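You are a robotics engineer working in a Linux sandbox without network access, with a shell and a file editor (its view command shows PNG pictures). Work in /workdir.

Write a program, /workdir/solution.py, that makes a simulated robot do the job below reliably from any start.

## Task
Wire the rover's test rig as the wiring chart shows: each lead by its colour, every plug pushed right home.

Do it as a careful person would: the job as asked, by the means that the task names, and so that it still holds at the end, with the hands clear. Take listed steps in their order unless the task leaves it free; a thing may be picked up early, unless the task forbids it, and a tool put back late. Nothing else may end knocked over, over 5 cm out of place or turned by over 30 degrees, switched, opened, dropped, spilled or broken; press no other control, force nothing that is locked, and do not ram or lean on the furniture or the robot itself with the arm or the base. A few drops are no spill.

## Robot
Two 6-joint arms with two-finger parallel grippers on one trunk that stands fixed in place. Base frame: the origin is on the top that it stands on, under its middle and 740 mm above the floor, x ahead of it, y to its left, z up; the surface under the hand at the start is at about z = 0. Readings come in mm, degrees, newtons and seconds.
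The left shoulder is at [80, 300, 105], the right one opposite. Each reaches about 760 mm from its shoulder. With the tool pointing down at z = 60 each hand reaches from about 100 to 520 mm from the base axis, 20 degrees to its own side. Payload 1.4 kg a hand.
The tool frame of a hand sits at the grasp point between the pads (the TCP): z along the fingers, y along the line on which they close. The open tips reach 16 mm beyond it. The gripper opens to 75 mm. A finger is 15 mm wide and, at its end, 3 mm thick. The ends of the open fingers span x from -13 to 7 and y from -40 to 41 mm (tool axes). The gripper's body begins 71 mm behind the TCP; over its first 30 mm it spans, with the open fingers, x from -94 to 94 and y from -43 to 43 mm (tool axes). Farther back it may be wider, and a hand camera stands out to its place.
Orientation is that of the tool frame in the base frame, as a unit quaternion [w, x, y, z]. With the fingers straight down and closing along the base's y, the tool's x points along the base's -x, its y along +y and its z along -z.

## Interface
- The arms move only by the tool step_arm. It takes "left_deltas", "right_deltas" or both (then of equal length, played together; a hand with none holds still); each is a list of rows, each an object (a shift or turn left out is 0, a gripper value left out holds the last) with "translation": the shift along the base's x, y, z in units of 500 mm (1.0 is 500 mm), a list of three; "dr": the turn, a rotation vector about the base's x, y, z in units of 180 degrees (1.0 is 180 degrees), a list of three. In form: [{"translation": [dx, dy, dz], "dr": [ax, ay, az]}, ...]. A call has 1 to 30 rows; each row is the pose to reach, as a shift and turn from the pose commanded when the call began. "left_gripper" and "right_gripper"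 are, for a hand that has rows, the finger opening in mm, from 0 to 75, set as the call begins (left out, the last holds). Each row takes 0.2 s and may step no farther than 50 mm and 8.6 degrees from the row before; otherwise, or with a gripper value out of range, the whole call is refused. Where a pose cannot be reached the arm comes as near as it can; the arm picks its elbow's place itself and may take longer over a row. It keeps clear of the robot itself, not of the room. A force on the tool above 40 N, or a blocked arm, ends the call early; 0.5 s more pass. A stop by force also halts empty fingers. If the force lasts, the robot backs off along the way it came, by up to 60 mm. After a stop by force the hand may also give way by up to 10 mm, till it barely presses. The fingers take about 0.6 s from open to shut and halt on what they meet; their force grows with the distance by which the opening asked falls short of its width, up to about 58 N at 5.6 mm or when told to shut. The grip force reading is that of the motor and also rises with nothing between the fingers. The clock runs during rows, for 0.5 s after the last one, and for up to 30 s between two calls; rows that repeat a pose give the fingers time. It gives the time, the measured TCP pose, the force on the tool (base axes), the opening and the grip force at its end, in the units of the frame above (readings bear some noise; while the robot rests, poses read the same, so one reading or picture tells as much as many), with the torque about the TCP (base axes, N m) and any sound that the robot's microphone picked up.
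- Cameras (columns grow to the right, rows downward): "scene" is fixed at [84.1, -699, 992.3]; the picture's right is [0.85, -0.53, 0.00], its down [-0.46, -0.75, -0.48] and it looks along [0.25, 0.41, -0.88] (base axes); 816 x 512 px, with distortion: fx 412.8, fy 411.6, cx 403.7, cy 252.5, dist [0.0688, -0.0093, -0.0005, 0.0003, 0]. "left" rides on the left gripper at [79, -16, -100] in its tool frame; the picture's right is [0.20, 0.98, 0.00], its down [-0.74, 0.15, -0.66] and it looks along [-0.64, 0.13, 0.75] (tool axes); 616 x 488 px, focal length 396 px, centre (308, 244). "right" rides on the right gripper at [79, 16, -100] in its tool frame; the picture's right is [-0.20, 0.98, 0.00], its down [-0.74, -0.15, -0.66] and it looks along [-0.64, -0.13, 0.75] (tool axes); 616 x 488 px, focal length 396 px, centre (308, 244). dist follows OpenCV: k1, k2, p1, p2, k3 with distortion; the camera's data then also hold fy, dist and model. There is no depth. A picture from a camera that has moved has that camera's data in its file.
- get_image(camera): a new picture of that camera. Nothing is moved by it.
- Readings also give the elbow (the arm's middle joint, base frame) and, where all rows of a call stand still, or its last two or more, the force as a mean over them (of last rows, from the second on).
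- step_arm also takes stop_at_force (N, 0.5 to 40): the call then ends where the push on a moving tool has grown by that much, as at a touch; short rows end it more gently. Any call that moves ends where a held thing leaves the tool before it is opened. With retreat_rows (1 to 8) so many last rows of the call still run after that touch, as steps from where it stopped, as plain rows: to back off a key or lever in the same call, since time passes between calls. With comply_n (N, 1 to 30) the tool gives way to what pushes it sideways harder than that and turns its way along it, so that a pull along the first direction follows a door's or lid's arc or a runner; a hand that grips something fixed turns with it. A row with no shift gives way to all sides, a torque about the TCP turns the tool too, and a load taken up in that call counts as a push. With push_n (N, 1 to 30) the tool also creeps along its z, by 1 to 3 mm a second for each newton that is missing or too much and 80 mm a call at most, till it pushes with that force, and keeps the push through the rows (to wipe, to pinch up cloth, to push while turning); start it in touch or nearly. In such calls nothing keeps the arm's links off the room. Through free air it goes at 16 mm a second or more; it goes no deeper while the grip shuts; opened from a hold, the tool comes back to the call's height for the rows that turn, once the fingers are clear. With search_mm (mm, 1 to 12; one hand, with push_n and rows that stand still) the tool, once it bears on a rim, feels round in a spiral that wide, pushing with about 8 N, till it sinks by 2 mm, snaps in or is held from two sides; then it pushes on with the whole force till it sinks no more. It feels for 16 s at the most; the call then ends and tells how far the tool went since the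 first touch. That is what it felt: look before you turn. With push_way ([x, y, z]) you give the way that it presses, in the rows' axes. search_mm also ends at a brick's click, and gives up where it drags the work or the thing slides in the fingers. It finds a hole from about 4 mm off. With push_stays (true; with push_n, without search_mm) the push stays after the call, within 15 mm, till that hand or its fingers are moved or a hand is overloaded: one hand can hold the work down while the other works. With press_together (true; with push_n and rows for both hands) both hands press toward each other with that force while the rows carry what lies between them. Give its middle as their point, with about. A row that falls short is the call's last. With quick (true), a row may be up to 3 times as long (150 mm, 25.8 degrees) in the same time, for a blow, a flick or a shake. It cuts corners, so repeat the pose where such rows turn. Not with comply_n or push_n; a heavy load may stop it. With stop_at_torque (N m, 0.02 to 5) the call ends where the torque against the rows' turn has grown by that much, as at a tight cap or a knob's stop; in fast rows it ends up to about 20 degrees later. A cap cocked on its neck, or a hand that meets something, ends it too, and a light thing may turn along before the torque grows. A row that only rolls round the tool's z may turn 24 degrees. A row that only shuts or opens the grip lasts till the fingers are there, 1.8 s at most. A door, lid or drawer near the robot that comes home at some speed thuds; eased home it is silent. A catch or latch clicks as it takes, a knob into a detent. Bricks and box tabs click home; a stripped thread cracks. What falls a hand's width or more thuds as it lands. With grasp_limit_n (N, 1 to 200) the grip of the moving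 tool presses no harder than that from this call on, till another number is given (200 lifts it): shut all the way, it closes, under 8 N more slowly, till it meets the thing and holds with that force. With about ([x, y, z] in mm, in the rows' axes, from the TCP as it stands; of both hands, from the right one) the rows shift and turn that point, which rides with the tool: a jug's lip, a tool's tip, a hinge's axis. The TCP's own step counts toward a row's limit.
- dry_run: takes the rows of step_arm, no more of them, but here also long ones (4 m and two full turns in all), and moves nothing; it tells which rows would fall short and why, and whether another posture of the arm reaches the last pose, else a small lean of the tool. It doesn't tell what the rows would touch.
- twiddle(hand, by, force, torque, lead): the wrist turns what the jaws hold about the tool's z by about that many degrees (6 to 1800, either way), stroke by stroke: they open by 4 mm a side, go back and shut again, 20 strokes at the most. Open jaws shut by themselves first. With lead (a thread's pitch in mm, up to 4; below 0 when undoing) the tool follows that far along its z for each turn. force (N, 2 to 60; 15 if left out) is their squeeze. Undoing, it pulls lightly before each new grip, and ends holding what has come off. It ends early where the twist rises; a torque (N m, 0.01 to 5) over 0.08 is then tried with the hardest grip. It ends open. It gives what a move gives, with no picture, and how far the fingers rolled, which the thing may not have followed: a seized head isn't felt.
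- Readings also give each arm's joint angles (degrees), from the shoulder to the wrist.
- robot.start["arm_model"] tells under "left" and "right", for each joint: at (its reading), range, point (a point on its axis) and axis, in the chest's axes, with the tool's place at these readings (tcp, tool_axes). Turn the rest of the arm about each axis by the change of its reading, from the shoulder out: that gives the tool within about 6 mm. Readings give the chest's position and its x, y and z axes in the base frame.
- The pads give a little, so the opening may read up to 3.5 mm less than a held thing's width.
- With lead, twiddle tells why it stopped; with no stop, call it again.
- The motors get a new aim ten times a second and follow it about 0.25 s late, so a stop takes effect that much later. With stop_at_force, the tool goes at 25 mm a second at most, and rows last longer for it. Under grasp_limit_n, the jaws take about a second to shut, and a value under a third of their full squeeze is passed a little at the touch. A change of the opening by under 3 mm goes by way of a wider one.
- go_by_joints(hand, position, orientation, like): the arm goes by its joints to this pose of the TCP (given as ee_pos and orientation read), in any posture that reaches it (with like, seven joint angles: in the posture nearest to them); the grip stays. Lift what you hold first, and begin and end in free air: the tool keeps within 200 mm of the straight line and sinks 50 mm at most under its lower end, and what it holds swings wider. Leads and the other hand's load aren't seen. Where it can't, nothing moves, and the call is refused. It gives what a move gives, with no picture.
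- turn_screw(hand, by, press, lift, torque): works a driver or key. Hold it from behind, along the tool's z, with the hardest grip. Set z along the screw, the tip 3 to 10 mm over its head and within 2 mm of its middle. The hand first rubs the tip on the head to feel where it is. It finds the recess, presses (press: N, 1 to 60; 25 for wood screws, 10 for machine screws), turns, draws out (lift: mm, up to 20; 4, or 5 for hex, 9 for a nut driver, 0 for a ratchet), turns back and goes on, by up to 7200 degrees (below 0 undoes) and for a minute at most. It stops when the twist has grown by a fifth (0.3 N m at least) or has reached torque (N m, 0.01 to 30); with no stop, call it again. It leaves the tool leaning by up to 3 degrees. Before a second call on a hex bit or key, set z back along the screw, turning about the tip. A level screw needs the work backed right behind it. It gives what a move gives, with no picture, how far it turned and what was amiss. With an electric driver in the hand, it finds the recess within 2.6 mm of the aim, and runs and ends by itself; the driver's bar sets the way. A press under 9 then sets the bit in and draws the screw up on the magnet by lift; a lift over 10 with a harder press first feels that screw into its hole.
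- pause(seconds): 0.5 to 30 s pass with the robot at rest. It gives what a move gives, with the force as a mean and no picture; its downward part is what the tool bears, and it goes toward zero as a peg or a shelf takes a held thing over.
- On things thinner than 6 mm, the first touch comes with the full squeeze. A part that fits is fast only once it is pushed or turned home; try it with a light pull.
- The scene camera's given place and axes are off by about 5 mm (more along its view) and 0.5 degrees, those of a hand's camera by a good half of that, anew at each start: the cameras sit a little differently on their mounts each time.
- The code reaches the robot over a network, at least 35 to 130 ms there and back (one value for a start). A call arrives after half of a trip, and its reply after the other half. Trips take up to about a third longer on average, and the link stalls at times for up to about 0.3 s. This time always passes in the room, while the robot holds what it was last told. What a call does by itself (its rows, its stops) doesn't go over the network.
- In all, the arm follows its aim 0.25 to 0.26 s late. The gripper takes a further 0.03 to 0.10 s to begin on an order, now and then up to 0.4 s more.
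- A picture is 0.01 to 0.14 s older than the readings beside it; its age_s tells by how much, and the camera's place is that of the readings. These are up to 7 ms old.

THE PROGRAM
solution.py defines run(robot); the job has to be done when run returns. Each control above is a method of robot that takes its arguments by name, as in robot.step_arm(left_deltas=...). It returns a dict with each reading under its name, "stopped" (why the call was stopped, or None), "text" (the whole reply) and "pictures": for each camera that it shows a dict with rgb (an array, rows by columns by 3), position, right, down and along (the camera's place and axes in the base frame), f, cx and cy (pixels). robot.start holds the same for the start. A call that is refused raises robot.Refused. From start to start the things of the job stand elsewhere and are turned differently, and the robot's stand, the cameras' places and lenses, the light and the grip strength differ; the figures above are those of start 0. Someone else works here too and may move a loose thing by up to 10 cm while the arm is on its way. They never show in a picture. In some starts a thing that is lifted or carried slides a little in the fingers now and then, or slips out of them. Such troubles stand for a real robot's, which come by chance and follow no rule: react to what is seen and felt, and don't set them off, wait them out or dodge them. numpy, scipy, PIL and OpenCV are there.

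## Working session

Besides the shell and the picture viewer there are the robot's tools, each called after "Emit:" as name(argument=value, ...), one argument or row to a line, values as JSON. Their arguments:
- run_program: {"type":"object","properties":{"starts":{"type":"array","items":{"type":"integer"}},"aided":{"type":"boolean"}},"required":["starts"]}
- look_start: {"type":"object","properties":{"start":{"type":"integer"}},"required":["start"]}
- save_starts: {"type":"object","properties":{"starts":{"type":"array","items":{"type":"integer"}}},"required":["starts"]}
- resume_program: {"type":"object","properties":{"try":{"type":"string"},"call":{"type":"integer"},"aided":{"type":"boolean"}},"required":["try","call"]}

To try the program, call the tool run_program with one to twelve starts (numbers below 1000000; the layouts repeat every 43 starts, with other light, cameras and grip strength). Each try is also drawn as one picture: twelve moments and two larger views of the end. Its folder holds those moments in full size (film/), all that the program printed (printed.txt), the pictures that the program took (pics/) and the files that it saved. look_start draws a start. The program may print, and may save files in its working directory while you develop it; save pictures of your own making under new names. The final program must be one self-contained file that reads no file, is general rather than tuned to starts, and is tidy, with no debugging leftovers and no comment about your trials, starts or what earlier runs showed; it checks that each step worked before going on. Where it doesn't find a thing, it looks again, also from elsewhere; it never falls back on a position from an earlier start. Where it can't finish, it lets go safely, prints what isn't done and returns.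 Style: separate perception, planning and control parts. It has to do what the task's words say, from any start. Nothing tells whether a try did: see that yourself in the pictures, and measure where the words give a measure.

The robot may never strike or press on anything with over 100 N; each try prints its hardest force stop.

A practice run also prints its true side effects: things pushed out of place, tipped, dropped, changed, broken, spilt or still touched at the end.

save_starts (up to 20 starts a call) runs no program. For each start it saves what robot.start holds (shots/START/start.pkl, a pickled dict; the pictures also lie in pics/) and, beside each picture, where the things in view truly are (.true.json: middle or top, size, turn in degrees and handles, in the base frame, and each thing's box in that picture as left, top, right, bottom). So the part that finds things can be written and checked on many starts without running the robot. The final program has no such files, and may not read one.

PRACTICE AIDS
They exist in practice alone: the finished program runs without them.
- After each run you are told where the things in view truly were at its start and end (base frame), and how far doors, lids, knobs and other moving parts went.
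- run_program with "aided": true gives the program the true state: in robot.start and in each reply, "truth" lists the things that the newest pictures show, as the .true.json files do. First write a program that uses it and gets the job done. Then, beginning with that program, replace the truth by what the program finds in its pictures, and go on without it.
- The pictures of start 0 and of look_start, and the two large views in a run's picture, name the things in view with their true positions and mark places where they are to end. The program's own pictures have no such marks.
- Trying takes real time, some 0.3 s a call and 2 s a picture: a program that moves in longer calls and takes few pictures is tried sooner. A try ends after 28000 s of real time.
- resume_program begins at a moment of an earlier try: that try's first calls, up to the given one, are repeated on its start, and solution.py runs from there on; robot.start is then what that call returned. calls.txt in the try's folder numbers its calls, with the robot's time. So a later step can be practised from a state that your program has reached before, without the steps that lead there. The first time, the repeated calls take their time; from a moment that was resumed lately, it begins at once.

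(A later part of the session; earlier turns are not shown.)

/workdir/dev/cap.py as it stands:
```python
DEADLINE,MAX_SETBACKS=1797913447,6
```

```bash
cd /workdir; ls; wc -l src/*.py; ls runs | tail -20; cat dv.sh mk.sh
```

```text
__pycache__
dev
dv.sh
lay.py
m.py
mk.sh
mont.py
pics
runs
shots
solution.py
src
start0
v
z.py
   126 src/10_geometry.py
    74 src/20_kinematics.py
   104 src/30_view.py
   186 src/32_rig.py
   184 src/34_plugs.py
   110 src/35_held.py
    45 src/36_chart.py
   115 src/50_room.py
   271 src/52_planner.py
   188 src/60_arm.py
   202 src/70_scout.py
   206 src/72_hands.py
   199 src/74_insert.py
   197 src/80_job.py
  2207 total
033_start12
034_start12
035_start12
036_start12
037_start12
038_start12
039_start12
040_start12
042_start0
042_start1
042_start10
042_start11
042_start2
042_start3
042_start4
042_start5
042_start6
042_start7
042_start8
042_start9
#!/bin/bash
# dv.sh minutes setbacks : development build that stops after so many minutes from now
cd /workdir; echo "DEADLINE,MAX_SETBACKS=$(( $(date +%s) + $1*60 )),$2" > dev/cap.py; ./mk.sh dev/cap.py dev/tr.py
#!/bin/bash
# mk.sh dev files... : development build; no arguments: the clean program
cd /workdir; if [ $# -gt 0 ]; then cat src/*.py dev/hooks.py "$@" > solution.py; else cat src/*.py > solution.py; fi; python3 -m py_compile solution.py
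```

```bash
cd /workdir; cat src/00*.py src/10_geometry.py src/20_kinematics.py src/30_view.py
```

```text
"""Wire the rover's test rig as its chart shows.

The arm nearest the rig picks a plug up where it lies, swivels it in a light grip against
the rig's edge until it points along the fingers, aims it with the hand camera and pushes it
home. The other arm only brings leads within reach. The soft arms are calibrated on the
rig's sockets and labels as the work goes on.

Lengths are in mm, angles in degrees, forces in N.
"""
from contextlib import suppress
from dataclasses import dataclass
from itertools import product

import cv2
import numpy as np
from scipy.optimize import least_squares
from scipy.spatial.transform import Rotation

# ======================================================================================
# Geometry
# ======================================================================================

UP = np.array([0., 0., 1.])
ORIGIN = np.zeros(3)
FINGERS_DOWN = np.diag([-1., 1., -1.])


def vec(*values):
    return np.array(values, float)


def norm(v):
    return float(np.linalg.norm(v))


def unit(v):
    return np.asarray(v, float) / max(norm(v), 1e-9)


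def sin(angle):
    return np.sin(np.radians(angle))


def cos(angle):
    return np.cos(np.radians(angle))


def angle_of(y, x):
    return np.degrees(np.arctan2(y, x))


def wrap(angle):
    return (angle + 180) % 360 - 180


def heading(v):
    return float(angle_of(v[1], v[0]))


def level(yaw):
    """The level unit vector with this heading."""
    return vec(cos(yaw), sin(yaw), 0)


def rot_x(angle):
    c, s = cos(angle), sin(angle)
    return np.array([[1, 0, 0], [0, c, -s], [0, s, c]])


def rot_y(angle):
    c, s = cos(angle), sin(angle)
    return np.array([[c, 0, s], [0, 1, 0], [-s, 0, c]])


def rot_z(angle):
    c, s = cos(angle), sin(angle)
    return np.array([[c, -s, 0], [s, c, 0], [0, 0, 1]])


def rot(turn):
    """The matrix of a rotation vector."""
    return cv2.Rodrigues(np.radians(np.asarray(turn, float)))[0]


def turn_of(matrix):
    """The rotation vector of a matrix."""
    return Rotation.from_matrix(matrix).as_rotvec(degrees=True)


def hand_axes(yaw, tilt):
    """Tool axes with the camera facing along yaw and the fingers tilted ahead from straight down."""
    return rot_z(yaw) @ rot_y(-tilt) @ FINGERS_DOWN


@dataclass
class Pose:
    """A frame: its origin and its axes as columns."""
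    p: np.ndarray
    R: np.ndarray

    @classmethod
    def placing(cls, point, place, axes):
        """The pose with these axes that has its own `point` at `place`."""
        return cls(np.asarray(place, float) - axes @ point, axes)

    def __matmul__(self, other):
        return Pose(self.at(other.p), self.R @ other.R)

    def at(self, points):
        return np.asarray(points, float) @ self.R.T + self.p

    def local(self, points):
        return (np.asarray(points, float) - self.p) @ self.R

    def inverse(self):
        return Pose(self.local(ORIGIN), self.R.T)

    def shifted(self, shift):
        return Pose(self.p + shift, self.R)

    def towards(self, other, share, about=ORIGIN):
        """A pose on the way to another, on which the point `about` goes straight."""
        axes = rot(turn_of(other.R @ self.R.T) * share) @ self.R
        return Pose.placing(about, self.at(about) * (1 - share) + other.at(about) * share, axes)


# ======================================================================================
# The robot's build
# ======================================================================================

SIDES = ("left", "right")
MIRROR = {"left": -1, "right": 1}
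FOOT = {"left": vec(60, 300, 0), "right": vec(60, -300, 0)}
SHOULDER = vec(20, 0, 105)
UPPER_ARM = vec(0, 0, 264)
FOREARM = vec(245, 0, 60)
WRIST_DROP = 74
WRIST_TO_TCP = vec(44, 0, 166.3)
JOINT_MIN = vec(-148, -88, 2, -88, 2, -118)
JOINT_MAX = vec(173, 118, 175, 88, 178, 118)
STIFFNESS = vec(80, 80, 80, 10, 10, 10)          # N m per radian
FINGER_APEX = vec(5, 1.2, 15.3)                  # as the camera sees it; y from the pad's face
FINGER_HULL = np.array([[6, 0, 16], [6, 3, 16], [-8, 0, 16], [-8, 3, 16], [6, 8, -16], [6, 23, -50],
                        [6, 0, -72], [6, 24, -72], [-60, 0, -40], [-60, 18, -40]], float)


def skeleton(side, q):
    """Shoulder, elbow, forearm's end and wrist, and the tool's pose, at these joint angles."""
    m = MIRROR[side]
    turret = rot_z(m * q[0])
    shoulder = FOOT[side] + turret @ SHOULDER
    elbow = shoulder + turret @ rot_y(q[1]) @ UPPER_ARM
    knuckle = elbow + turret @ rot_y(q[1] + q[2] - 90) @ FOREARM
    hang = turret @ rot_y(q[1] + q[2] + q[3] - 180)
    wrist = knuckle - WRIST_DROP * hang[:, 2]
    axes = hang @ rot_x(m * (90 - q[4])) @ rot_z(-m * q[5]) @ FINGERS_DOWN
    return np.array([shoulder, elbow, knuckle, wrist]), Pose(wrist + axes @ WRIST_TO_TCP, axes)


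def forward(side, q):
    return skeleton(side, q)[1]


def inverse(side, pose):
    """The elbow-up joint angles for a tool pose, whatever their limits; None if it is too far."""
    m = MIRROR[side]
    wrist = pose.at(-WRIST_TO_TCP) - FOOT[side]
    azimuth = heading(wrist)
    axes = rot_z(-azimuth) @ pose.R
    lean = np.degrees(np.arcsin(np.clip(axes[1, 2], -1, 1)))
    pitch = angle_of(-axes[0, 2], -axes[2, 2])
    roll = heading((rot_x(-lean) @ rot_y(-pitch) @ axes @ FINGERS_DOWN)[:, 0])
    out = norm(wrist[:2]) + WRIST_DROP * sin(pitch) - SHOULDER[0]
    up = wrist[2] + WRIST_DROP * cos(pitch) - SHOULDER[2]
    span, upper, fore = np.hypot(out, up), norm(UPPER_ARM), norm(FOREARM)
    if not 20 < span < upper + fore:
        return None
    line = angle_of(out, up)
    shoulder = line - np.degrees(np.arccos((upper ** 2 + span ** 2 - fore ** 2) / (2 * upper * span)))
    slope = line + np.degrees(np.arccos((fore ** 2 + span ** 2 - upper ** 2) / (2 * fore * span)))
    elbow = slope - angle_of(FOREARM[0], FOREARM[2]) + 90 - shoulder
    return vec(m * azimuth, shoulder, elbow, pitch - shoulder - elbow + 180, 90 - m * lean, -m * roll)


def jacobian(side, q, point):
    """How a point of the tool moves with each joint, in mm per degree."""
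    here = forward(side, q).at(point)
    return np.array([(forward(side, q + step).at(point) - here) / 0.01 for step in np.eye(6) * 0.01]).T


def tool_reading(reply, side):
    w, x, y, z = reply[side + "_orientation"]
    return Pose(vec(*reply[side + "_ee_pos"]), Rotation.from_quat([x, y, z, w]).as_matrix())


def camera_reading(picture):
    axes = np.array([picture["right"], picture["down"], picture["along"]], float).T
    return Pose(vec(*picture["position"]), Rotation.from_matrix(axes).as_matrix())


# ======================================================================================
# Perception: pictures
# ======================================================================================

class View:
    """A hand camera's picture, with the tool's pose and the camera's place on the tool."""

    def __init__(self, picture, side, joints, mount, opening):
        self.rgb = picture["rgb"].astype(np.float32)
        self.grey = self.rgb.mean(axis=2)
        self.smooth = cv2.GaussianBlur(self.rgb, (0, 0), 0.7)
        self.f = picture["f"]
        self.centre = vec(picture["cx"], picture["cy"]) - 0.5
        self.side, self.joints, self.mount, self.opening = side, joints, mount, opening
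        self.tool = forward(side, joints)
        self.clear = self._beside_hand()
        self.maps = {}

    @property
    def camera(self):
        return self.tool @ self.mount

    def project(self, points, camera=None):
        seen = (camera or self.camera).local(points)
        return seen[..., :2] / np.maximum(seen[..., 2:], 1) * self.f + self.centre

    def rays(self, pixels, camera=None):
        flat = (np.asarray(pixels, float) - self.centre) / self.f
        return np.concatenate([flat, np.ones_like(flat[..., :1])], axis=-1) @ (camera or self.camera).R.T

    def on_level(self, pixels, height):
        """Where the pixels' rays meet a level plane."""
        eye, rays = self.camera.p, self.rays(pixels)
        return eye + rays * (height - eye[2]) / np.minimum(rays[..., 2:], -1e-3)

    def sample(self, image, points, camera=None):
        """The image's values at a grid of points; zero outside the picture."""
        pixels = np.clip(self.project(points, camera), -9, 9999).astype(np.float32)
        return cv2.remap(image, pixels[..., 0], pixels[..., 1], cv2.INTER_LINEAR)

    def top_view(self, image, corner, cell, size):
        """The image laid out in square cells on the x-y plane of the frame `corner`."""
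        seen = self.camera.inverse() @ corner
        lens = np.array([[self.f, 0, self.centre[0]], [0, self.f, self.centre[1]], [0, 0, 1]])
        return cv2.warpPerspective(image, lens @ np.c_[seen.R[:, :2] * cell, seen.p], size,
                                   flags=cv2.INTER_LINEAR | cv2.WARP_INVERSE_MAP)

    def _beside_hand(self):
        """One where the picture shows the room, zero where it shows the gripper."""
        mask = np.ones(self.grey.shape, np.float32)
        parts = [(FINGER_HULL + vec(0, self.opening / 2, 0)) * vec(1, way, 1) for way in (-1, 1)]
        fingers = [part[rows] for part in parts for rows in ([0, 1, 2, 3, 4, 8], [0, 4, 5, 6, 7, 8, 9])]
        palm = np.array([[8, y, z] for y in (-70, 70) for z in (-63, -95)], float)
        for part in fingers + [palm]:
            outline = np.clip(self.project(part, self.mount), -2000, 2000).astype(np.int32)
            cv2.fillConvexPoly(mask, cv2.convexHull(outline), 0)
        return mask


def grid(first, second, height=0.):
    """Level points in rows of `second` and columns of `first`."""
    a, b = np.meshgrid(first, second)
    return np.stack([a, b, np.full_like(a, height, dtype=float)], axis=-1)


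def peaks(score, radius, count, least):
    """Columns and rows of the highest local maxima."""
    tops = (score >= cv2.dilate(score, np.ones((2 * radius + 1,) * 2, np.uint8))) & (score > least)
    rows, cols = np.nonzero(tops)
    best = np.argsort(-score[rows, cols])[:count]
    return list(zip(cols[best], rows[best]))


def fine_peak(score, col, row):
    """A peak's column and row to a fraction of a cell."""
    def vertex(three):
        if len(three) < 3:
            return 0
        return np.clip(0.5 * (three[0] - three[2]) / (three[0] - 2 * three[1] + three[2] - 1e-9), -1, 1)
    return vec(col + vertex(score[row, max(col - 1, 0):col + 2]), row + vertex(score[max(row - 1, 0):row + 2, col]))


def measure_mount(view):
    """The camera's true place on the tool, from the open fingers' tips; None if they do not stand out."""
    across, along = np.arange(-12, 12, 0.2), np.arange(14, -14, -0.2)
    tips, pixels = [], []
    for way in (-1, 1):
        tip = (FINGER_APEX + vec(0, view.opening / 2, 0)) * vec(1, way, 1)
        points = tip + grid(across, along)[..., [2, 0, 1]]
        patch = view.sample(view.rgb.max(axis=2), points, view.mount)
        finger = patch < (np.median(patch) + np.percentile(patch[-20:], 10)) / 2
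        _, parts = cv2.connectedComponents(finger.astype(np.uint8))
        finger = parts == np.argmax(np.bincount(parts[-1][finger[-1]], minlength=1))
        widths = finger.sum(axis=1) * 0.2
        top = len(widths) - int(np.argmax(widths[::-1] < 1))
        if not (10 < top < len(widths) - 21 and 1.2 < widths[top + 5] < 4.5 and 2.2 < widths[top + 20] < 7):
            return None
        tips.append(tip)
        pixels.append(view.project(points[top, int(np.nonzero(finger[top + 5])[0].mean())], view.mount))
    fit = least_squares(lambda shift: np.r_[
        (view.project(tips, view.mount.shifted(shift)) - pixels).ravel(), shift / 6], ORIGIN)
    return view.mount.shifted(fit.x) if fit.cost < 6 else None

cat: 'src/00*.py': No such file or directory
```

```bash
cd /workdir; cat src/32_rig.py src/34_plugs.py
```

```text
# ======================================================================================
# Perception: the rig
# ======================================================================================
# The rig's frame lies on the table under the hub's middle socket: x along the hub from A
# to E, y from the hub to the devices.

TOP = 39.5
PLATE_TOP = 15.5
PLATE_HALF, PLATE_FRONT, PLATE_BACK = 170, -41, 160
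HUB_HALF, HUB_FRONT, HUB_BACK = 95, -28, 15
SOCKETS = np.array([[(i - 2) * pitch, row, TOP] for pitch, row in ((36, 0), (66, 82)) for i in range(5)])
SOCKET_NAMES = ("A", "B", "C", "D", "E", "LEFT MOTOR", "RANGE SENSOR", "TILT SENSOR", "LIGHT STRIP", "RIGHT MOTOR")
LABELS = np.array([s + vec(0, -17, 0) for s in SOCKETS[:5]]
                  + [s + vec(half, -17, 0) for s in SOCKETS[5:] for half in (-9, 9)])
MARKS = np.vstack([SOCKETS, LABELS])
RING_RADIUS = 2.55
CELL = 0.5
LABEL_GRID = grid(np.arange(-9, 9.1, CELL), np.arange(-8, 8.1, CELL))


def ring_score(grey):
    """How much each cell of a top view looks like the middle of a socket's bright ring."""
    def mean(image, weights):
        return cv2.filter2D(image, -1, (weights / weights.sum()).astype(np.float32))
    cells = grid(*[np.arange(-7, 7.1, CELL)] * 2)
    radius, angle = np.linalg.norm(cells, axis=2), angle_of(cells[..., 1], cells[..., 0])
    light = np.log(grey + 12)
    contrasts = []
    for middle in range(0, 360, 45):
        sector = np.clip(1 - np.abs(wrap(angle - middle)) / 45, 0, 1)
        contrasts.append(mean(light, sector * np.exp(-((radius - RING_RADIUS) / 0.5) ** 2))
                         - mean(light, sector * np.exp(-((radius - 4.6) / 0.7) ** 2)))
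    around = 1. * ((radius > 4.3) & (radius < 6.5))
    clutter = np.sqrt(np.maximum(mean(light ** 2, around) - mean(light, around) ** 2, 0))
    return np.sort(contrasts, axis=0)[:4].mean(axis=0) - 2 * clutter


def ring_middle(view, rig, spot):
    """A ring's middle in the rig's frame, refined from a spot near it."""
    cells = grid(*[np.arange(-30, 31) * 0.2] * 2)
    radius = np.linalg.norm(cells, axis=2)[8:-8, 8:-8]
    ring = np.exp(-((radius - RING_RADIUS) / 0.55) ** 2) - 0.5 * np.exp(-((radius - 3.8) / 0.55) ** 2)
    light = np.log(view.sample(view.grey, rig.at(spot + cells)) + 12)
    match = cv2.matchTemplate(light, (ring - ring.mean()).astype(np.float32), cv2.TM_CCORR)
    return spot + np.r_[(fine_peak(match, *cv2.minMaxLoc(match)[3]) - 8) * 0.2, 0]


def consensus(candidates, tolerance):
    """The largest set of (mark, spot) candidates that one shift, turn and slight scaling explains."""
    if len(candidates) < 3:
        return []
    index = np.array([mark for mark, _ in candidates])
    model = MARKS[index, 0] + 1j * MARKS[index, 1]
    seen = np.array([complex(*spot[:2]) for _, spot in candidates])
    a, b = np.nonzero(np.triu(np.abs(model[:, None] - model) > 30))
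    factor = (seen[b] - seen[a]) / (model[b] - model[a])
    sound = (np.abs(np.abs(factor) - 1) < 0.15) & (np.abs(np.angle(factor, deg=True)) < 50)
    if not sound.any():
        return []
    miss = np.abs(seen[a[sound], None] + factor[sound, None] * (model - model[a[sound], None]) - seen)
    best = miss[np.argmax(np.clip(1 - (miss / tolerance) ** 2, 0, 1).sum(axis=1))]
    return list({index[i]: candidates[i] for i in np.argsort(-best) if best[i] < tolerance}.values())


class RigMarks:
    """Finds the socket rings, and the printed labels once it has seen them."""

    def __init__(self):
        self.labels = {}

    def learn(self, view, rig):
        """Keep each label's look from the sharpest picture that shows it whole."""
        for i, middle in enumerate(LABELS):
            points = rig.at(middle + LABEL_GRID)
            if view.sample(view.clear, points).min() < 1:
                continue
            area = abs(cv2.contourArea(view.project(points[[0, 0, -1, -1], [0, -1, -1, 0]]).astype(np.float32)))
            if area > self.labels.get(i, (0, None))[0]:
                self.labels[i] = area, view.sample(view.grey, points)

    def find(self, view, rig, reach):
        """The marks seen within `reach` of where they are expected: their indices and pixels."""
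        corner = vec(-165 - reach, -32 - reach, TOP)
        size = int((330 + 2 * reach) / CELL), int((127 + 2 * reach) / CELL)
        grey, clear = (view.top_view(image, Pose(rig.at(corner), rig.R), CELL, size)
                       for image in (view.grey, view.clear))
        rings = [corner + vec(*cell, 0) * CELL for cell in peaks(ring_score(grey) * (clear > 0.99), 8, 20, 0.05)]
        candidates = [(i, spot) for i, socket in enumerate(SOCKETS) for spot in rings if norm(spot - socket) < reach]
        half = np.array(LABEL_GRID.shape[1::-1]) // 2
        for i, (_, label) in self.labels.items():
            middle = np.round((LABELS[i] - corner)[:2] / CELL).astype(int)
            low = middle - half - int(reach / CELL)
            high = middle + half + int(reach / CELL) + 1
            match = cv2.matchTemplate(grey[low[1]:high[1], low[0]:high[0]], label, cv2.TM_CCOEFF_NORMED)
            for col, row in peaks(match, 8, 1 if reach < 20 else 4, 0.8 if reach < 20 else 0.6):
                spot = corner + np.r_[(fine_peak(match, col, row) + low + half) * CELL, 0]
                if view.sample(view.clear, rig.at(spot + LABEL_GRID)).mean() > 0.97:
                    candidates.append((len(SOCKETS) + i, spot))
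        if reach < 20:
            found = consensus(candidates, 2) or [(i, spot) for i, spot in candidates if i >= len(SOCKETS)]
        else:
            found = consensus(candidates, 5)
        spots = [ring_middle(view, rig, spot) if i < len(SOCKETS) else spot for i, spot in found]
        return np.array([i for i, _ in found], int), view.project(rig.at(np.reshape(spots, (-1, 3))))


class Calibration:
    """A Kalman filter over the rig's pose and over what lies between each arm's readings and its tool."""

    OFFSET, SLACK, FOOT_SHIFT, FOOT_TURN, TOOL_SHIFT, TOOL_TURN = (
        slice(0, 6), slice(6, 12), slice(12, 15), slice(15, 18), slice(18, 21), slice(21, 24))
    ARM_SPREAD = np.r_[2, 1.5, 2, 2.5, 2.5, 3, [0.22] * 6, [5] * 3, [0.7] * 3, [2.5] * 3, [0.4] * 3]
    RIG_SPREAD = vec(150, 150, 30)
    ARM = {"left": np.arange(3, 27), "right": np.arange(27, 51)}
    PIXEL_NOISE = 0.3

    def __init__(self):
        self.state = np.zeros(51)
        self.covariance = np.diag(np.r_[self.RIG_SPREAD, self.ARM_SPREAD, self.ARM_SPREAD] ** 2)
        self.last_joints = {side: np.zeros(6) for side in SIDES}

    @property
    def rig(self):
        return self._rig(self.state)

    def guess_rig(self, pose):
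        self.state[:3] = pose.p[0], pose.p[1], heading(pose.R[:, 0])

    def tool(self, side, joints, state=None):
        """The tool's true pose at these joint readings."""
        foot, offset, tool = self._errors(side, self.state if state is None else state)
        return foot @ forward(side, joints + offset) @ tool

    def joints(self, side, pose):
        """The joint readings at which the tool truly has this pose, or None."""
        foot, offset, tool = self._errors(side, self.state)
        q = inverse(side, foot.inverse() @ pose @ tool.inverse())
        return None if q is None else q - offset

    def update(self, view, marks, pixels, rig_moved=False):
        """Take in the marks seen in a picture; tell whether they made sense."""
        used = np.r_[0, 1, 2, self.ARM[view.side]]
        state, covariance = self._aged(view, rig_moved)

        def predict(x):
            camera = self.tool(view.side, view.joints, x) @ view.mount
            return view.project(self._rig(x).at(MARKS[marks]), camera).ravel()

        x, noise = state.copy(), np.full(2 * len(marks), self.PIXEL_NOISE)
        for step in range(5):
            expected = predict(x)
            miss = pixels.ravel() - expected
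            if step > 1:
                noise = self.PIXEL_NOISE * np.maximum(1, np.linalg.norm(miss.reshape(-1, 2), axis=1) / 0.6).repeat(2)
            slope = np.zeros((len(miss), len(x)))
            slope[:, used] = np.array([(predict(x + 0.01 * np.eye(len(x))[i]) - expected) / 0.01 for i in used]).T
            gain = covariance @ slope.T @ np.linalg.inv(slope @ covariance @ slope.T + np.diag(noise ** 2))
            x = state + gain @ (miss + slope @ (x - state))
        change = (x - state)[used]
        surprise = change @ np.linalg.solve(covariance[np.ix_(used, used)], change)
        if np.median(np.abs(pixels.ravel() - predict(x))) > 1 or surprise > 150:
            return False
        self.state, self.covariance = x, covariance - gain @ slope @ covariance
        self.last_joints[view.side] = view.joints
        return True

    def _aged(self, view, rig_moved):
        """The estimate before a picture: the joints' slack is drawn anew as they move, and the rig may creep."""
        slack = self.ARM[view.side][self.SLACK]
        kept = np.ones(len(self.state))
        kept[slack] = 0.9 * np.exp(-np.abs(view.joints - self.last_joints[view.side]) / 2)
        fresh = np.zeros(len(self.state))
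        fresh[slack] = (1 - kept[slack] ** 2) * self.ARM_SPREAD[self.SLACK] ** 2
        fresh[:3] = (self.RIG_SPREAD if rig_moved else vec(0.3, 0.3, 0.1)) ** 2
        return self.state * kept, self.covariance * np.outer(kept, kept) + np.diag(fresh)

    @staticmethod
    def _rig(state):
        return Pose(vec(state[0], state[1], 0), rot_z(state[2]))

    def _errors(self, side, state):
        x = state[self.ARM[side]]
        foot = Pose.placing(FOOT[side], FOOT[side] + x[self.FOOT_SHIFT], rot(x[self.FOOT_TURN]))
        return foot, x[self.OFFSET] + x[self.SLACK], Pose(x[self.TOOL_SHIFT], rot(x[self.TOOL_TURN]))


# ======================================================================================
# Perception: loose plugs
# ======================================================================================
# Places on a plug are told by their distance behind the body's front face.

COLOURS = ("red", "green", "blue", "yellow", "white")
PIN_LENGTH, PIN_RADIUS, BODY_RADIUS = 14, 1.75, 6
GRIP_SPOT = 16
OUTLINE = (((0, 6), (25, 6), (28, 4.5)), ((28, 3.6), (36, 2.55)), ((36, 1.65), (46, 1.65)))
AROUND = np.stack([cos(np.arange(0, 360, 10)), sin(np.arange(0, 360, 10))], axis=1)


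@dataclass(eq=False)
class Plug:
    """Where a plug is to be gripped, and the way its pin points."""
    colour: str
    middle: np.ndarray
    axis: np.ndarray
    score: float = 0.

    def point(self, behind):
        return self.middle + np.multiply.outer(GRIP_SPOT - np.asarray(behind, float), self.axis)

    @property
    def tip(self):
        return self.point(-PIN_LENGTH)

    @property
    def yaw(self):
        return heading(self.axis)

    @property
    def dip(self):
        return float(np.degrees(np.arcsin(np.clip(-self.axis[2], -1, 1))))

    @property
    def lowest(self):
        rim = self.point([0, 25])[:, 2].min() - BODY_RADIUS * cos(self.dip)
        return min(rim, self.point(PIN_RADIUS - PIN_LENGTH)[2] - PIN_RADIUS)


def plug_axis(yaw, dip):
    return level(yaw) * cos(dip) - UP * sin(dip)


def ramp(values, low, high):
    return np.clip((values - low) / (high - low), 0, 1)


def surroundings(view):
    """The picture with small things and the gripper painted over."""
    small, clear = (cv2.resize(image, None, fx=0.25, fy=0.25, interpolation=cv2.INTER_AREA)
                    for image in (view.rgb, view.clear))
    hidden = cv2.dilate((clear < 1).astype(np.uint8), np.ones((3, 3)))
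    filled = cv2.inpaint(small.astype(np.uint8), hidden, 3, cv2.INPAINT_TELEA)
    return cv2.resize(cv2.medianBlur(filled, 19), view.grey.shape[::-1]).astype(np.float32)


def colour_map(view, colour):
    """How surely each pixel shows this colour; white is what stands out in blue from its surroundings."""
    if colour not in view.maps:
        red, green, blue = np.log(cv2.GaussianBlur(view.rgb, (0, 0), 0.7) + 6).transpose(2, 0, 1)
        ground_red, _, ground_blue = np.log(surroundings(view) + 6).transpose(2, 0, 1)
        shade = np.clip(ground_red - ground_blue - 0.55, 0, 0.45)
        red, blue = red - 0.3 * shade, blue + 0.7 * shade
        if colour == "red":
            share = ramp(red - green, 0.42, 0.8)
        elif colour == "green":
            share = ramp(green - np.maximum(red, blue), 0.02, 0.22)
        elif colour == "blue":
            share = ramp(blue - red, 0, 0.3) * ramp(blue - green, 0, 0.12)
        elif colour == "yellow":
            share = ramp(green - blue, 0.8, 1.2) * ramp(red - green, -0.15, 0) * ramp(red - green, 0.65, 0.5)
        else:
            cooler = blue - red - shade - np.minimum(ground_blue - ground_red, -0.4)
            share = (ramp(blue - 0.7 * shade - ground_blue, 0.06, 0.26) * ramp(cooler, 0.02, 0.12)
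                     * ramp(blue - red, 0.3, 0.1))
        view.maps[colour] = (share * view.clear).astype(np.float32)
    return view.maps[colour]


def outline_distance(view, plug, pixels):
    """Each pixel's distance outside the plug's outline, in pixels."""
    camera = view.camera
    first = unit(np.cross(plug.axis, camera.p - plug.middle))
    spokes = np.array([ORIGIN, first, np.cross(plug.axis, first)])
    way = unit(np.diff(view.project([plug.middle, plug.middle + first], camera), axis=0)[0])
    normals = AROUND @ np.array([way, [-way[1], way[0]]])
    along = pixels @ normals.T
    distances = []
    for part in OUTLINE:
        behind, radius = np.array(part, float).T
        circles = view.project(plug.point(behind)[:, None] + spokes * radius[:, None, None], camera) @ normals.T
        extent = circles[:, 0] + np.hypot(circles[:, 1] - circles[:, 0], circles[:, 2] - circles[:, 0])
        distances.append((along - extent.max(axis=0)).max(axis=1))
    return np.min(distances, axis=0)


def pixels_round(view, plug):
    """The pixels on and near a plug that the gripper does not hide, and the step between them."""
    scale = view.f / norm(plug.middle - view.camera.p)
    ends, step = view.project(plug.point([-4, 46])), max(1, int(scale))
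    low = np.maximum(ends.min(axis=0) - 12 * scale, 0)
    high = np.minimum(ends.max(axis=0) + 12 * scale, view.grey.shape[::-1])
    pixels = grid(*[np.arange(int(a), int(b), step) for a, b in zip(low, high)])[..., :2].reshape(-1, 2).astype(int)
    pixels = pixels[view.clear[pixels[:, 1], pixels[:, 0]] > 0]
    return pixels[outline_distance(view, plug, pixels) < 4 * scale], step


def shows(view, plug):
    return view.sample(view.clear, plug.point([[-3, 4, 12, 20, 28, 36]])).min() > 0.5


def likeness(view, plug):
    """How well a picture's colours fill the plug's outline and no more, up to 1; 0 if it is partly hidden."""
    if not shows(view, plug):
        return 0.
    pixels, _ = pixels_round(view, plug)
    inside = outline_distance(view, plug, pixels) < 0
    seen = colour_map(view, plug.colour)[pixels[:, 1], pixels[:, 0]]
    return float(seen[inside].sum() / (inside.sum() + seen[~inside].sum()))


def fit_plug(views, plug, tethered):
    """Fit a plug that rests on the table to its pictures; the last picture is trusted to be placed right."""
    spots = [pixels_round(view, plug) for view in views]
    seen = [colour_map(view, plug.colour)[pixels[:, 1], pixels[:, 0]] for view, (pixels, _) in zip(views, spots)]
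    dip, dip_doubt = (30, 20) if tethered else (0, 2.5)

    def moved(x):
        return Plug(plug.colour, plug.middle + x[:3], plug_axis(plug.yaw + x[3], plug.dip + x[4]))

    def misfit(x):
        trial, slips = moved(x), np.r_[x[6:], 0, 0].reshape(-1, 2)
        parts = [[trial.lowest / 4, (trial.dip - dip) / dip_doubt, x[5] / 0.6], x[6:] / 4]
        for view, (pixels, step), colours, slip in zip(views, spots, seen, slips):
            inside = 0.5 - 0.5 * np.tanh((outline_distance(view, trial, pixels + slip) + x[5]) / 1.5)
            parts.append(0.4 * step * (inside - colours))
        return np.concatenate(parts)

    fitted = moved(least_squares(misfit, np.zeros(4 + 2 * len(views)), max_nfev=15, ftol=1e-3).x)
    fitted.score = likeness(views[-1], fitted)
    return fitted


def rough_plug(view, colour, pixel, tethered):
    """The best of many ways to lay a plug through a pixel, and its score."""
    colours = cv2.GaussianBlur(colour_map(view, colour), (0, 0), 1)
    inner = [(s, w) for s in (2, 8, 14, 20, 24) for w in (-4, 0, 4)] + [(s, 0) for s in (29, 33, 37, 41, 45)]
    outer = [(s, w) for s in (0, 8, 16, 24, 32, 38) for w in (-9, 9)] + [(s, w) for s in (-8, -13) for w in (-4, 0, 4)]
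    behind, aside = np.array(inner + outer, float).T
    weights = np.r_[np.ones(len(inner)) / len(inner), -np.ones(len(outer)) / len(outer)]
    plugs = []
    for dip in (0, 20, 40) if tethered else (0,):
        spot = view.on_level(pixel, -Plug(colour, ORIGIN, plug_axis(0, dip)).lowest)
        plugs += [Plug(colour, spot + level(yaw) * shift, plug_axis(yaw, dip))
                  for yaw in range(0, 360, 12) for shift in (-12, -7, -2, 3)]
    eye = view.camera.p
    points = np.array([p.point(behind) + np.outer(aside, unit(np.cross(p.axis, eye - p.middle))) for p in plugs])
    scores = view.sample(colours, points) @ weights
    return plugs[int(np.argmax(scores))], scores.max()


def find_plugs(view, colour, is_open, tethered):
    """The loose plugs of a colour in a picture, best first; `is_open` tells where one can lie."""
    blob = cv2.morphologyEx((colour_map(view, colour) > 0.5).astype(np.uint8), cv2.MORPH_CLOSE, np.ones((3, 3)))
    thickness = cv2.GaussianBlur(cv2.distanceTransform(blob, cv2.DIST_L2, 5), (0, 0), 1)
    found, tried = [], []
    for col, row in peaks(thickness, 6, 40, 2):
        spot = view.on_level((col, row), BODY_RADIUS)
        distance = norm(spot - view.camera.p)
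        if distance > 600 or not 3.2 < thickness[row, col] * distance / view.f < 11 or not is_open(spot):
            continue
        if any(norm(spot - other) < 12 for other in tried):
            continue
        tried.append(spot)
        plug, score = rough_plug(view, colour, (col, row), tethered)
        if score > 0.45:
            found.append(fit_plug([view], plug, tethered))
    found = sorted((plug for plug in found if is_open(plug.middle)), key=lambda plug: -plug.score)
    return [plug for i, plug in enumerate(found)
            if plug.score > 0.62 and all(norm(plug.middle - other.middle) > 14 for other in found[:i])]
```

```bash
cd /workdir; cat src/35_held.py src/36_chart.py src/50_room.py
```

```text
# ======================================================================================
# Perception: a plug in the hand
# ======================================================================================
# A held plug is told in the tool's frame. Its slant is the angle from the fingers to its pin,
# above zero toward the camera.

GRIP_POINT = vec(1, 0, 10.5)      # between the pads
TIP_BALL, FRONT_RIM = PIN_RADIUS - PIN_LENGTH, 0.8
# Edges as the camera sees them from behind: place, radius, angle round from the camera's side, and kind.
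FLANK, RIM, BALL = range(3)
EDGES = np.array([(s, r, way * 90, FLANK) for way in (-1, 1) for s, r in
                  [(s, 6) for s in range(2, 25, 3)] + [(31, 3.2), (33, 2.95), (35, 2.7), (-11, 1.75), (-9, 1.75)]]
                 + [(FRONT_RIM, 6, angle, RIM) for angle in range(-66, 67, 11)]
                 + [(28, 4.5, angle, RIM) for angle in (-110, -60, -30, 0, 30, 60, 110)]
                 + [(36, 2.55, angle, RIM) for angle in (-120, -40, 0, 40, 120)]
                 + [(TIP_BALL, PIN_RADIUS, angle, BALL) for angle in (-55, -30, -10, 10, 30, 55)])


def slant_of(held):
    return float(angle_of(held.axis[0], held.axis[2]))


def grip_spot(held):
    """How far behind its front the pads hold a plug."""
    return GRIP_SPOT + (held.middle - GRIP_POINT) @ held.axis


def uprighted(axes, held):
    """The tool axes nearest to these that point a held plug straight down."""
    return rot(np.degrees(np.cross(axes @ held.axis, -UP))) @ axes


def edge_pixels(view, middles, axes):
    """For each of many placings of a plug in the hand, pixels on its edges and the normals there."""
    def units(vectors):
        return vectors / np.linalg.norm(vectors, axis=-1, keepdims=True)
    behind, radius, angle, kind = EDGES.T[:, :, None]
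    axis = axes[:, None]
    centres = middles[:, None] + (GRIP_SPOT - behind) * axis
    sight = units(centres - view.mount.p)
    aside = units(np.cross(sight, axis))
    spindle = np.where(kind == BALL, sight, axis)
    radial = cos(angle) * np.cross(aside, spindle) + sin(angle) * aside
    points = centres + radius * radial
    pixels = view.project(points, view.mount)
    tangents = np.where(kind == FLANK, axis, np.cross(spindle, radial))
    ways = units(view.project(points + 0.1 * tangents, view.mount) - pixels)
    return pixels, ways[..., ::-1] * vec(1, -1)


def edge_strength(views, pixels, normals, step):
    """The change of colour across edges at these pixels, as a mean over pictures."""
    def change(view):
        near, far = (cv2.remap(view.smooth, (pixels + way * step * normals).astype(np.float32), None, cv2.INTER_LINEAR)
                     for way in (-1, 1))
        return np.linalg.norm(far - near, axis=-1)
    return np.mean([change(view) for view in views], axis=0)


def edge_match(view, held):
    """How strongly a picture shows the edges of a held plug."""
    return np.minimum(edge_strength([view], *edge_pixels(view, held.middle[None], held.axis[None]), 0.7), 30).mean()


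def fit_held(views, colour, pivot, doubt, slants=range(-24, 57, 4)):
    """A plug that sits alike in all these pictures, its axis within about `doubt` of the pivot.

    Its score is the share of its edges that are seen.
    """
    sight = unit((pivot - views[0].mount.p) * vec(1, 0, 1))

    def placed(x):
        slant, along, aside, skew, away = np.atleast_2d(x).T[:, :, None]
        axes = sin(slant) * vec(1, 0, 0) + cos(slant) * UP + sin(skew) * vec(0, 1, 0)
        return pivot + along * axes + aside * vec(0, 1, 0) + away * doubt * sight, axes

    aways = (-1.5, 0, 1.5) if doubt > 1 else (0,)
    tries = np.array(list(product(slants, np.arange(-14, 14, 0.7), (-0.8, 0, 0.8), [0], aways)))
    scores = [np.minimum(edge_strength(views, *edge_pixels(views[0], *placed(some)), 1.5), 40).mean(axis=1)
              for some in np.split(tries, len(slants))]
    x = tries[np.argmax(scores)]
    for reach in (3, 2, 1.5, 1.5):
        (pixels,), (normals,) = edge_pixels(views[0], *placed(x))
        offsets = np.linspace(-reach, reach, 31)
        profiles = edge_strength(views, pixels + offsets[:, None, None] * normals, normals, 0.7)
        best = offsets[profiles.argmax(axis=0)]
        weights = ramp(profiles.max(axis=0), 4, 20) * (np.abs(best) < reach)

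        def misfit(x):
            misses = ((edge_pixels(views[0], *placed(x))[0][0] - pixels) * normals).sum(axis=1) - best
            return np.r_[weights * misses / 0.6, x[2:]]
        x = least_squares(misfit, x, loss="soft_l1").x
    (middle,), (axis,) = placed(x)
    return Plug(colour, middle, unit(axis), float((weights * (np.abs(best) < 1.2)).mean()))


def standing_gap(view, colour, hole):
    """How far a plug stands proud of its socket, by the height where its rims show best; None if it is not made out."""
    places = np.array(list(product((-0.5, 0, 0.5), np.arange(-1.5, 8, 0.25))))
    middles = hole + np.outer(places[:, 0], view.tool.R[:, 1]) + np.outer(places[:, 1] + GRIP_SPOT, UP)
    pixels, normals = edge_pixels(view, view.tool.local(middles), np.tile(-view.tool.R[2], (len(places), 1)))
    clear = cv2.remap(view.clear, pixels.astype(np.float32), None, cv2.INTER_LINEAR)
    seen = ramp(edge_strength([view], pixels, normals, 0.8), 5, 40) * clear
    scores = seen[:, EDGES[:, 0] > 0].mean(axis=1)
    best = np.argmax(scores + seen[:, EDGES[:, 0] == FRONT_RIM].mean(axis=1))
    flank = middles[best] + np.outer((-10, -6, -2, 2), UP) + 5 * unit((view.camera.p - hole) * vec(1, 1, 0))
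    coloured = colour == "white" or view.sample(colour_map(view, colour), flank[None]).mean() > 0.3
    return float(places[best, 1]) if coloured and scores[best] > 0.28 else None


# ======================================================================================
# Perception: the chart
# ======================================================================================
# The chart's frame lies under the middle of its front edge: x along the edge, z up the leaning card.

CHART_HALF, CHART_HEIGHT, CHART_LEAN = 210, 305, 30
CHART_DOTS = np.array([[(i - 2) * pitch, 0, up] for pitch, up in ((61.3, 82), (80.5, 201)) for i in range(5)], float)
DOT_RADIUS = 6.5


def chart_pose(x, y, yaw):
    return Pose(vec(x, y, 0), rot_z(yaw) @ rot_x(-CHART_LEAN))


def find_chart(view, guess):
    """The chart's pose near a guess, at which the most of its coloured dots are seen."""
    blobs = [(colour_map(view, colour) > 0.5).astype(np.uint8) for colour in COLOURS if colour != "white"]
    thickness = np.max([cv2.distanceTransform(blob, cv2.DIST_L2, 5) for blob in blobs], axis=0)
    dotted = np.minimum(thickness * norm(guess.at(CHART_DOTS[2]) - view.camera.p) / view.f, DOT_RADIUS)
    best = vec(*guess.p[:2], heading(guess.R[:, 0]), 0)
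    for steps, counts in (((7, 4, 3, 4), (13, 28, 7, 2)), ((2, 1, 0.7, 1), (5, 4, 4, 4))):
        xs, ys, yaws, rises = [middle + step * np.arange(-count, count + 1)
                               for middle, step, count in zip(best, steps, counts)]
        shifts = np.array(list(product(xs, ys, rises)))
        scores = np.array([view.sample(dotted, chart_pose(0, 0, yaw).at(CHART_DOTS) + shifts[:, None]).sum(axis=1)
                           for yaw in yaws])
        turn, shift = np.unravel_index(np.argmax(scores), scores.shape)
        best = vec(*shifts[shift, :2], yaws[turn], shifts[shift, 2])
    return chart_pose(*best[:3]).shifted(UP * best[3])


def read_chart(view, chart):
    """For each colour, the hub's socket and the device's socket that the chart joins; None if it is unclear."""
    patches = chart.at(CHART_DOTS[:, None] + 3 * np.c_[AROUND[:, 0], 0 * AROUND[:, 0], AROUND[:, 1]])
    if view.sample(view.clear, patches).min() < 0.5:
        return None
    shares = np.array([view.sample(colour_map(view, colour), patches).mean(axis=1) for colour in COLOURS[:4]])
    card = np.median(view.sample(view.grey, chart.at((CHART_DOTS[:5] + CHART_DOTS[5:])[:, None] / 2 + vec(9, 0, 0))))
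    white = (shares.max(axis=0) < 0.3) & (view.sample(view.grey, patches).mean(axis=1) > 0.7 * card)
    ends = [np.nonzero(dots)[0] for dots in (*(shares > 0.6), white)]
    if all(len(pair) == 2 and pair[0] < 5 <= pair[1] for pair in ends) and len(set(np.ravel(ends))) == len(SOCKETS):
        return {colour: tuple(map(int, pair)) for colour, pair in zip(COLOURS, ends)}
    return None


# ======================================================================================
# Planning: the room
# ======================================================================================

LEAD_LENGTH = 292                 # from one plug's grip spot to the other's
ARCH_TOP, TOWING_TOP = 170, 105   # over seated leads, an empty hand and one that tows stay this high
ROOM_LEFT, ROOM_BACK = 600, 725   # the side wall from the rig's middle, the back wall from the robot
GRIP_OPENING, SOCKET_OPENING = 28, 21     # round a plug on the table, and round one on the rig
BOX_FRONT = 54
RIG_BOXES = ([((-PLATE_HALF, PLATE_FRONT, 0), (PLATE_HALF, PLATE_BACK, PLATE_TOP)),
              ((-HUB_HALF, HUB_FRONT, 0), (HUB_HALF, HUB_BACK, TOP))]
             + [((u - 23, BOX_FRONT, 0), (u + 23, 150, 43)) for u in SOCKETS[5:, 0]])
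FINGER_BALLS = np.array([[2, 1, 13, 3], [-5, 1, 13, 3], [-4, 2, 0, 7], [-18, 2, -3, 8], [-4, 4, -18, 10],
                         [-32, 3, -15, 9], [-46, 4, -27, 11], [-8, 9, -42, 15], [-60, 5, -40, 13]], float)
PARKED_ARM = np.array([[(-100, -100, 0), (100, 100, 450)], [(0, -85, 230), (350, 85, 450)]], float)
HAND_BALLS = np.array([[x, y, -76, 24] for x in (-74, -42, -10) for y in (-22, 22)] + [[-44, 0, -120, 48]], float)


def box_distances(points, boxes):
    """Each point's distance from the nearest of some boxes, below zero inside."""
    low, high = np.array(boxes, float).transpose(1, 0, 2)
    beyond = np.maximum(low - points[:, None], points[:, None] - high)
    return (np.linalg.norm(np.maximum(beyond, 0), axis=2) + np.minimum(beyond.max(axis=2), 0)).min(axis=1)


def line_distances(points, start, end):
    shares = np.clip((points - start) @ (end - start) / norm(end - start) ** 2, 0, 1)
    return np.linalg.norm(points - start - np.outer(shares, end - start), axis=1)


def post_distances(points, foot, radius, height):
    out, over = np.linalg.norm(points[:, :2] - foot[:2], axis=1) - radius, points[:, 2] - height
    return np.hypot(np.maximum(out, 0), np.maximum(over, 0)) + np.minimum(np.maximum(out, over), 0)


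class Room:
    """What stands on the table, as far as it is known."""

    def __init__(self, calibration):
        self.calibration = calibration
        self.chart = None
        self.seated = {}
        self.plugs = {colour: [] for colour in COLOURS}

    @property
    def rig(self):
        return self.calibration.rig

    @property
    def likely_chart(self):
        """The chart stands behind the rig and faces the robot."""
        x, y, _ = self.rig.at(vec(0, (PLATE_FRONT + PLATE_BACK) / 2, 0))
        return chart_pose(x + 185, y, -90)

    def anchor(self, colour):
        """The socket that holds this lead, or None."""
        return next((socket for socket, held in self.seated.items() if held == colour), None)

    def is_open(self, spot):
        """Whether a spot is on the open table, where a loose plug can lie."""
        if box_distances(self.rig.local([spot * vec(1, 1, 0)]), RIG_BOXES)[0] < 10:
            return False
        return (self._chart_distances(spot[None])[0] > 20 and spot[0] < ROOM_BACK
                and spot[1] < self.rig.p[1] + ROOM_LEFT + 30)

    def in_sight(self, eye, spot):
        points = np.linspace(eye, spot + 5 * UP, 50)
        return min(self._chart_distances(points).min(), self._rig_distances(points, 1).min()) > 0

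    def distances(self, points):
        """How far points are from the rig with its seated plugs, the chart, the walls and the robot's feet."""
        return np.min([self._rig_distances(points), self._chart_distances(points) - 12,
                       self.rig.p[1] + ROOM_LEFT - points[:, 1], ROOM_BACK - points[:, 0],
                       post_distances(points, ORIGIN, 62, 80), post_distances(points, ORIGIN, 30, 900),
                       *[post_distances(points, FOOT[side], 66, 125) for side in SIDES]], axis=0)

    def gaps(self, side, q, towing=False, opening=GRIP_OPENING):
        """The gap round an arm, and how far it is over the leads on the table and on the rig."""
        fingers = FINGER_BALLS + vec(0, BODY_RADIUS if towing else opening / 2, 0, 0)
        hand = np.vstack([fingers, fingers * vec(1, -1, 1, 1), HAND_BALLS, vec(86, 17 * MIRROR[side], -108, 26)])
        (shoulder, elbow, knuckle, wrist), tool = skeleton(side, q)
        true_tool = self.calibration.tool(side, q)
        middles = np.vstack([true_tool.at(hand[:, :3]), elbow, (elbow + knuckle) / 2, knuckle, wrist])
        radii = np.r_[hand[:, 3], 55, 35, 50, 45]
        other_arm = PARKED_ARM + FOOT[side] * vec(1, -1, 1)
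        over_table = middles[:, 2] - radii
        gap = min((np.minimum(self.distances(middles), box_distances(middles, other_arm)) - radii).min(),
                  (line_distances(tool.at(hand[:, :3]), shoulder, elbow) - hand[:, 3]).min() - 35,
                  (over_table + np.where(radii < 20, 20, 0)).min())
        headroom = over_table.min() - 15
        if towing:
            plug = true_tool.at(GRIP_POINT[None])
            headroom = min(headroom, min(self.distances(plug)[0], plug[0, 2] - 5) - 34)
        if self.seated:
            ends = SOCKETS[list(self.seated)]
            arches = [(ends.min(axis=0) - 15, np.r_[ends.max(axis=0)[:2] + 15, TOWING_TOP if towing else ARCH_TOP])]
            headroom = min(headroom, (box_distances(self.rig.local(middles), arches) - radii).min())
        return float(gap), float(headroom)

    def crowding(self, colour, spot):
        """How far a spot is from the other loose leads."""
        points = [np.linspace(ends[0].tip, ends[-1].tip if len(ends) > 1 else ends[0].point(200), 60)
                  for other, ends in self.plugs.items() if other != colour and ends]
        return np.linalg.norm(np.vstack(points)[:, :2] - spot[:2], axis=1).min() if points else np.inf

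    def _rig_distances(self, points, first_box=0):
        plugs = [(SOCKETS[i] - 7, SOCKETS[i] + vec(7, 7, 38)) for i in self.seated]
        return box_distances(self.rig.local(points), RIG_BOXES[first_box:] + plugs)

    def _chart_distances(self, points):
        if self.chart is None:
            return box_distances(self.likely_chart.local(points), [((-300, -25, -99), (300, 200, CHART_HEIGHT))])
        return box_distances(self.chart.local(points), [((-CHART_HALF, 0, -99), (CHART_HALF, 170, CHART_HEIGHT))])
```

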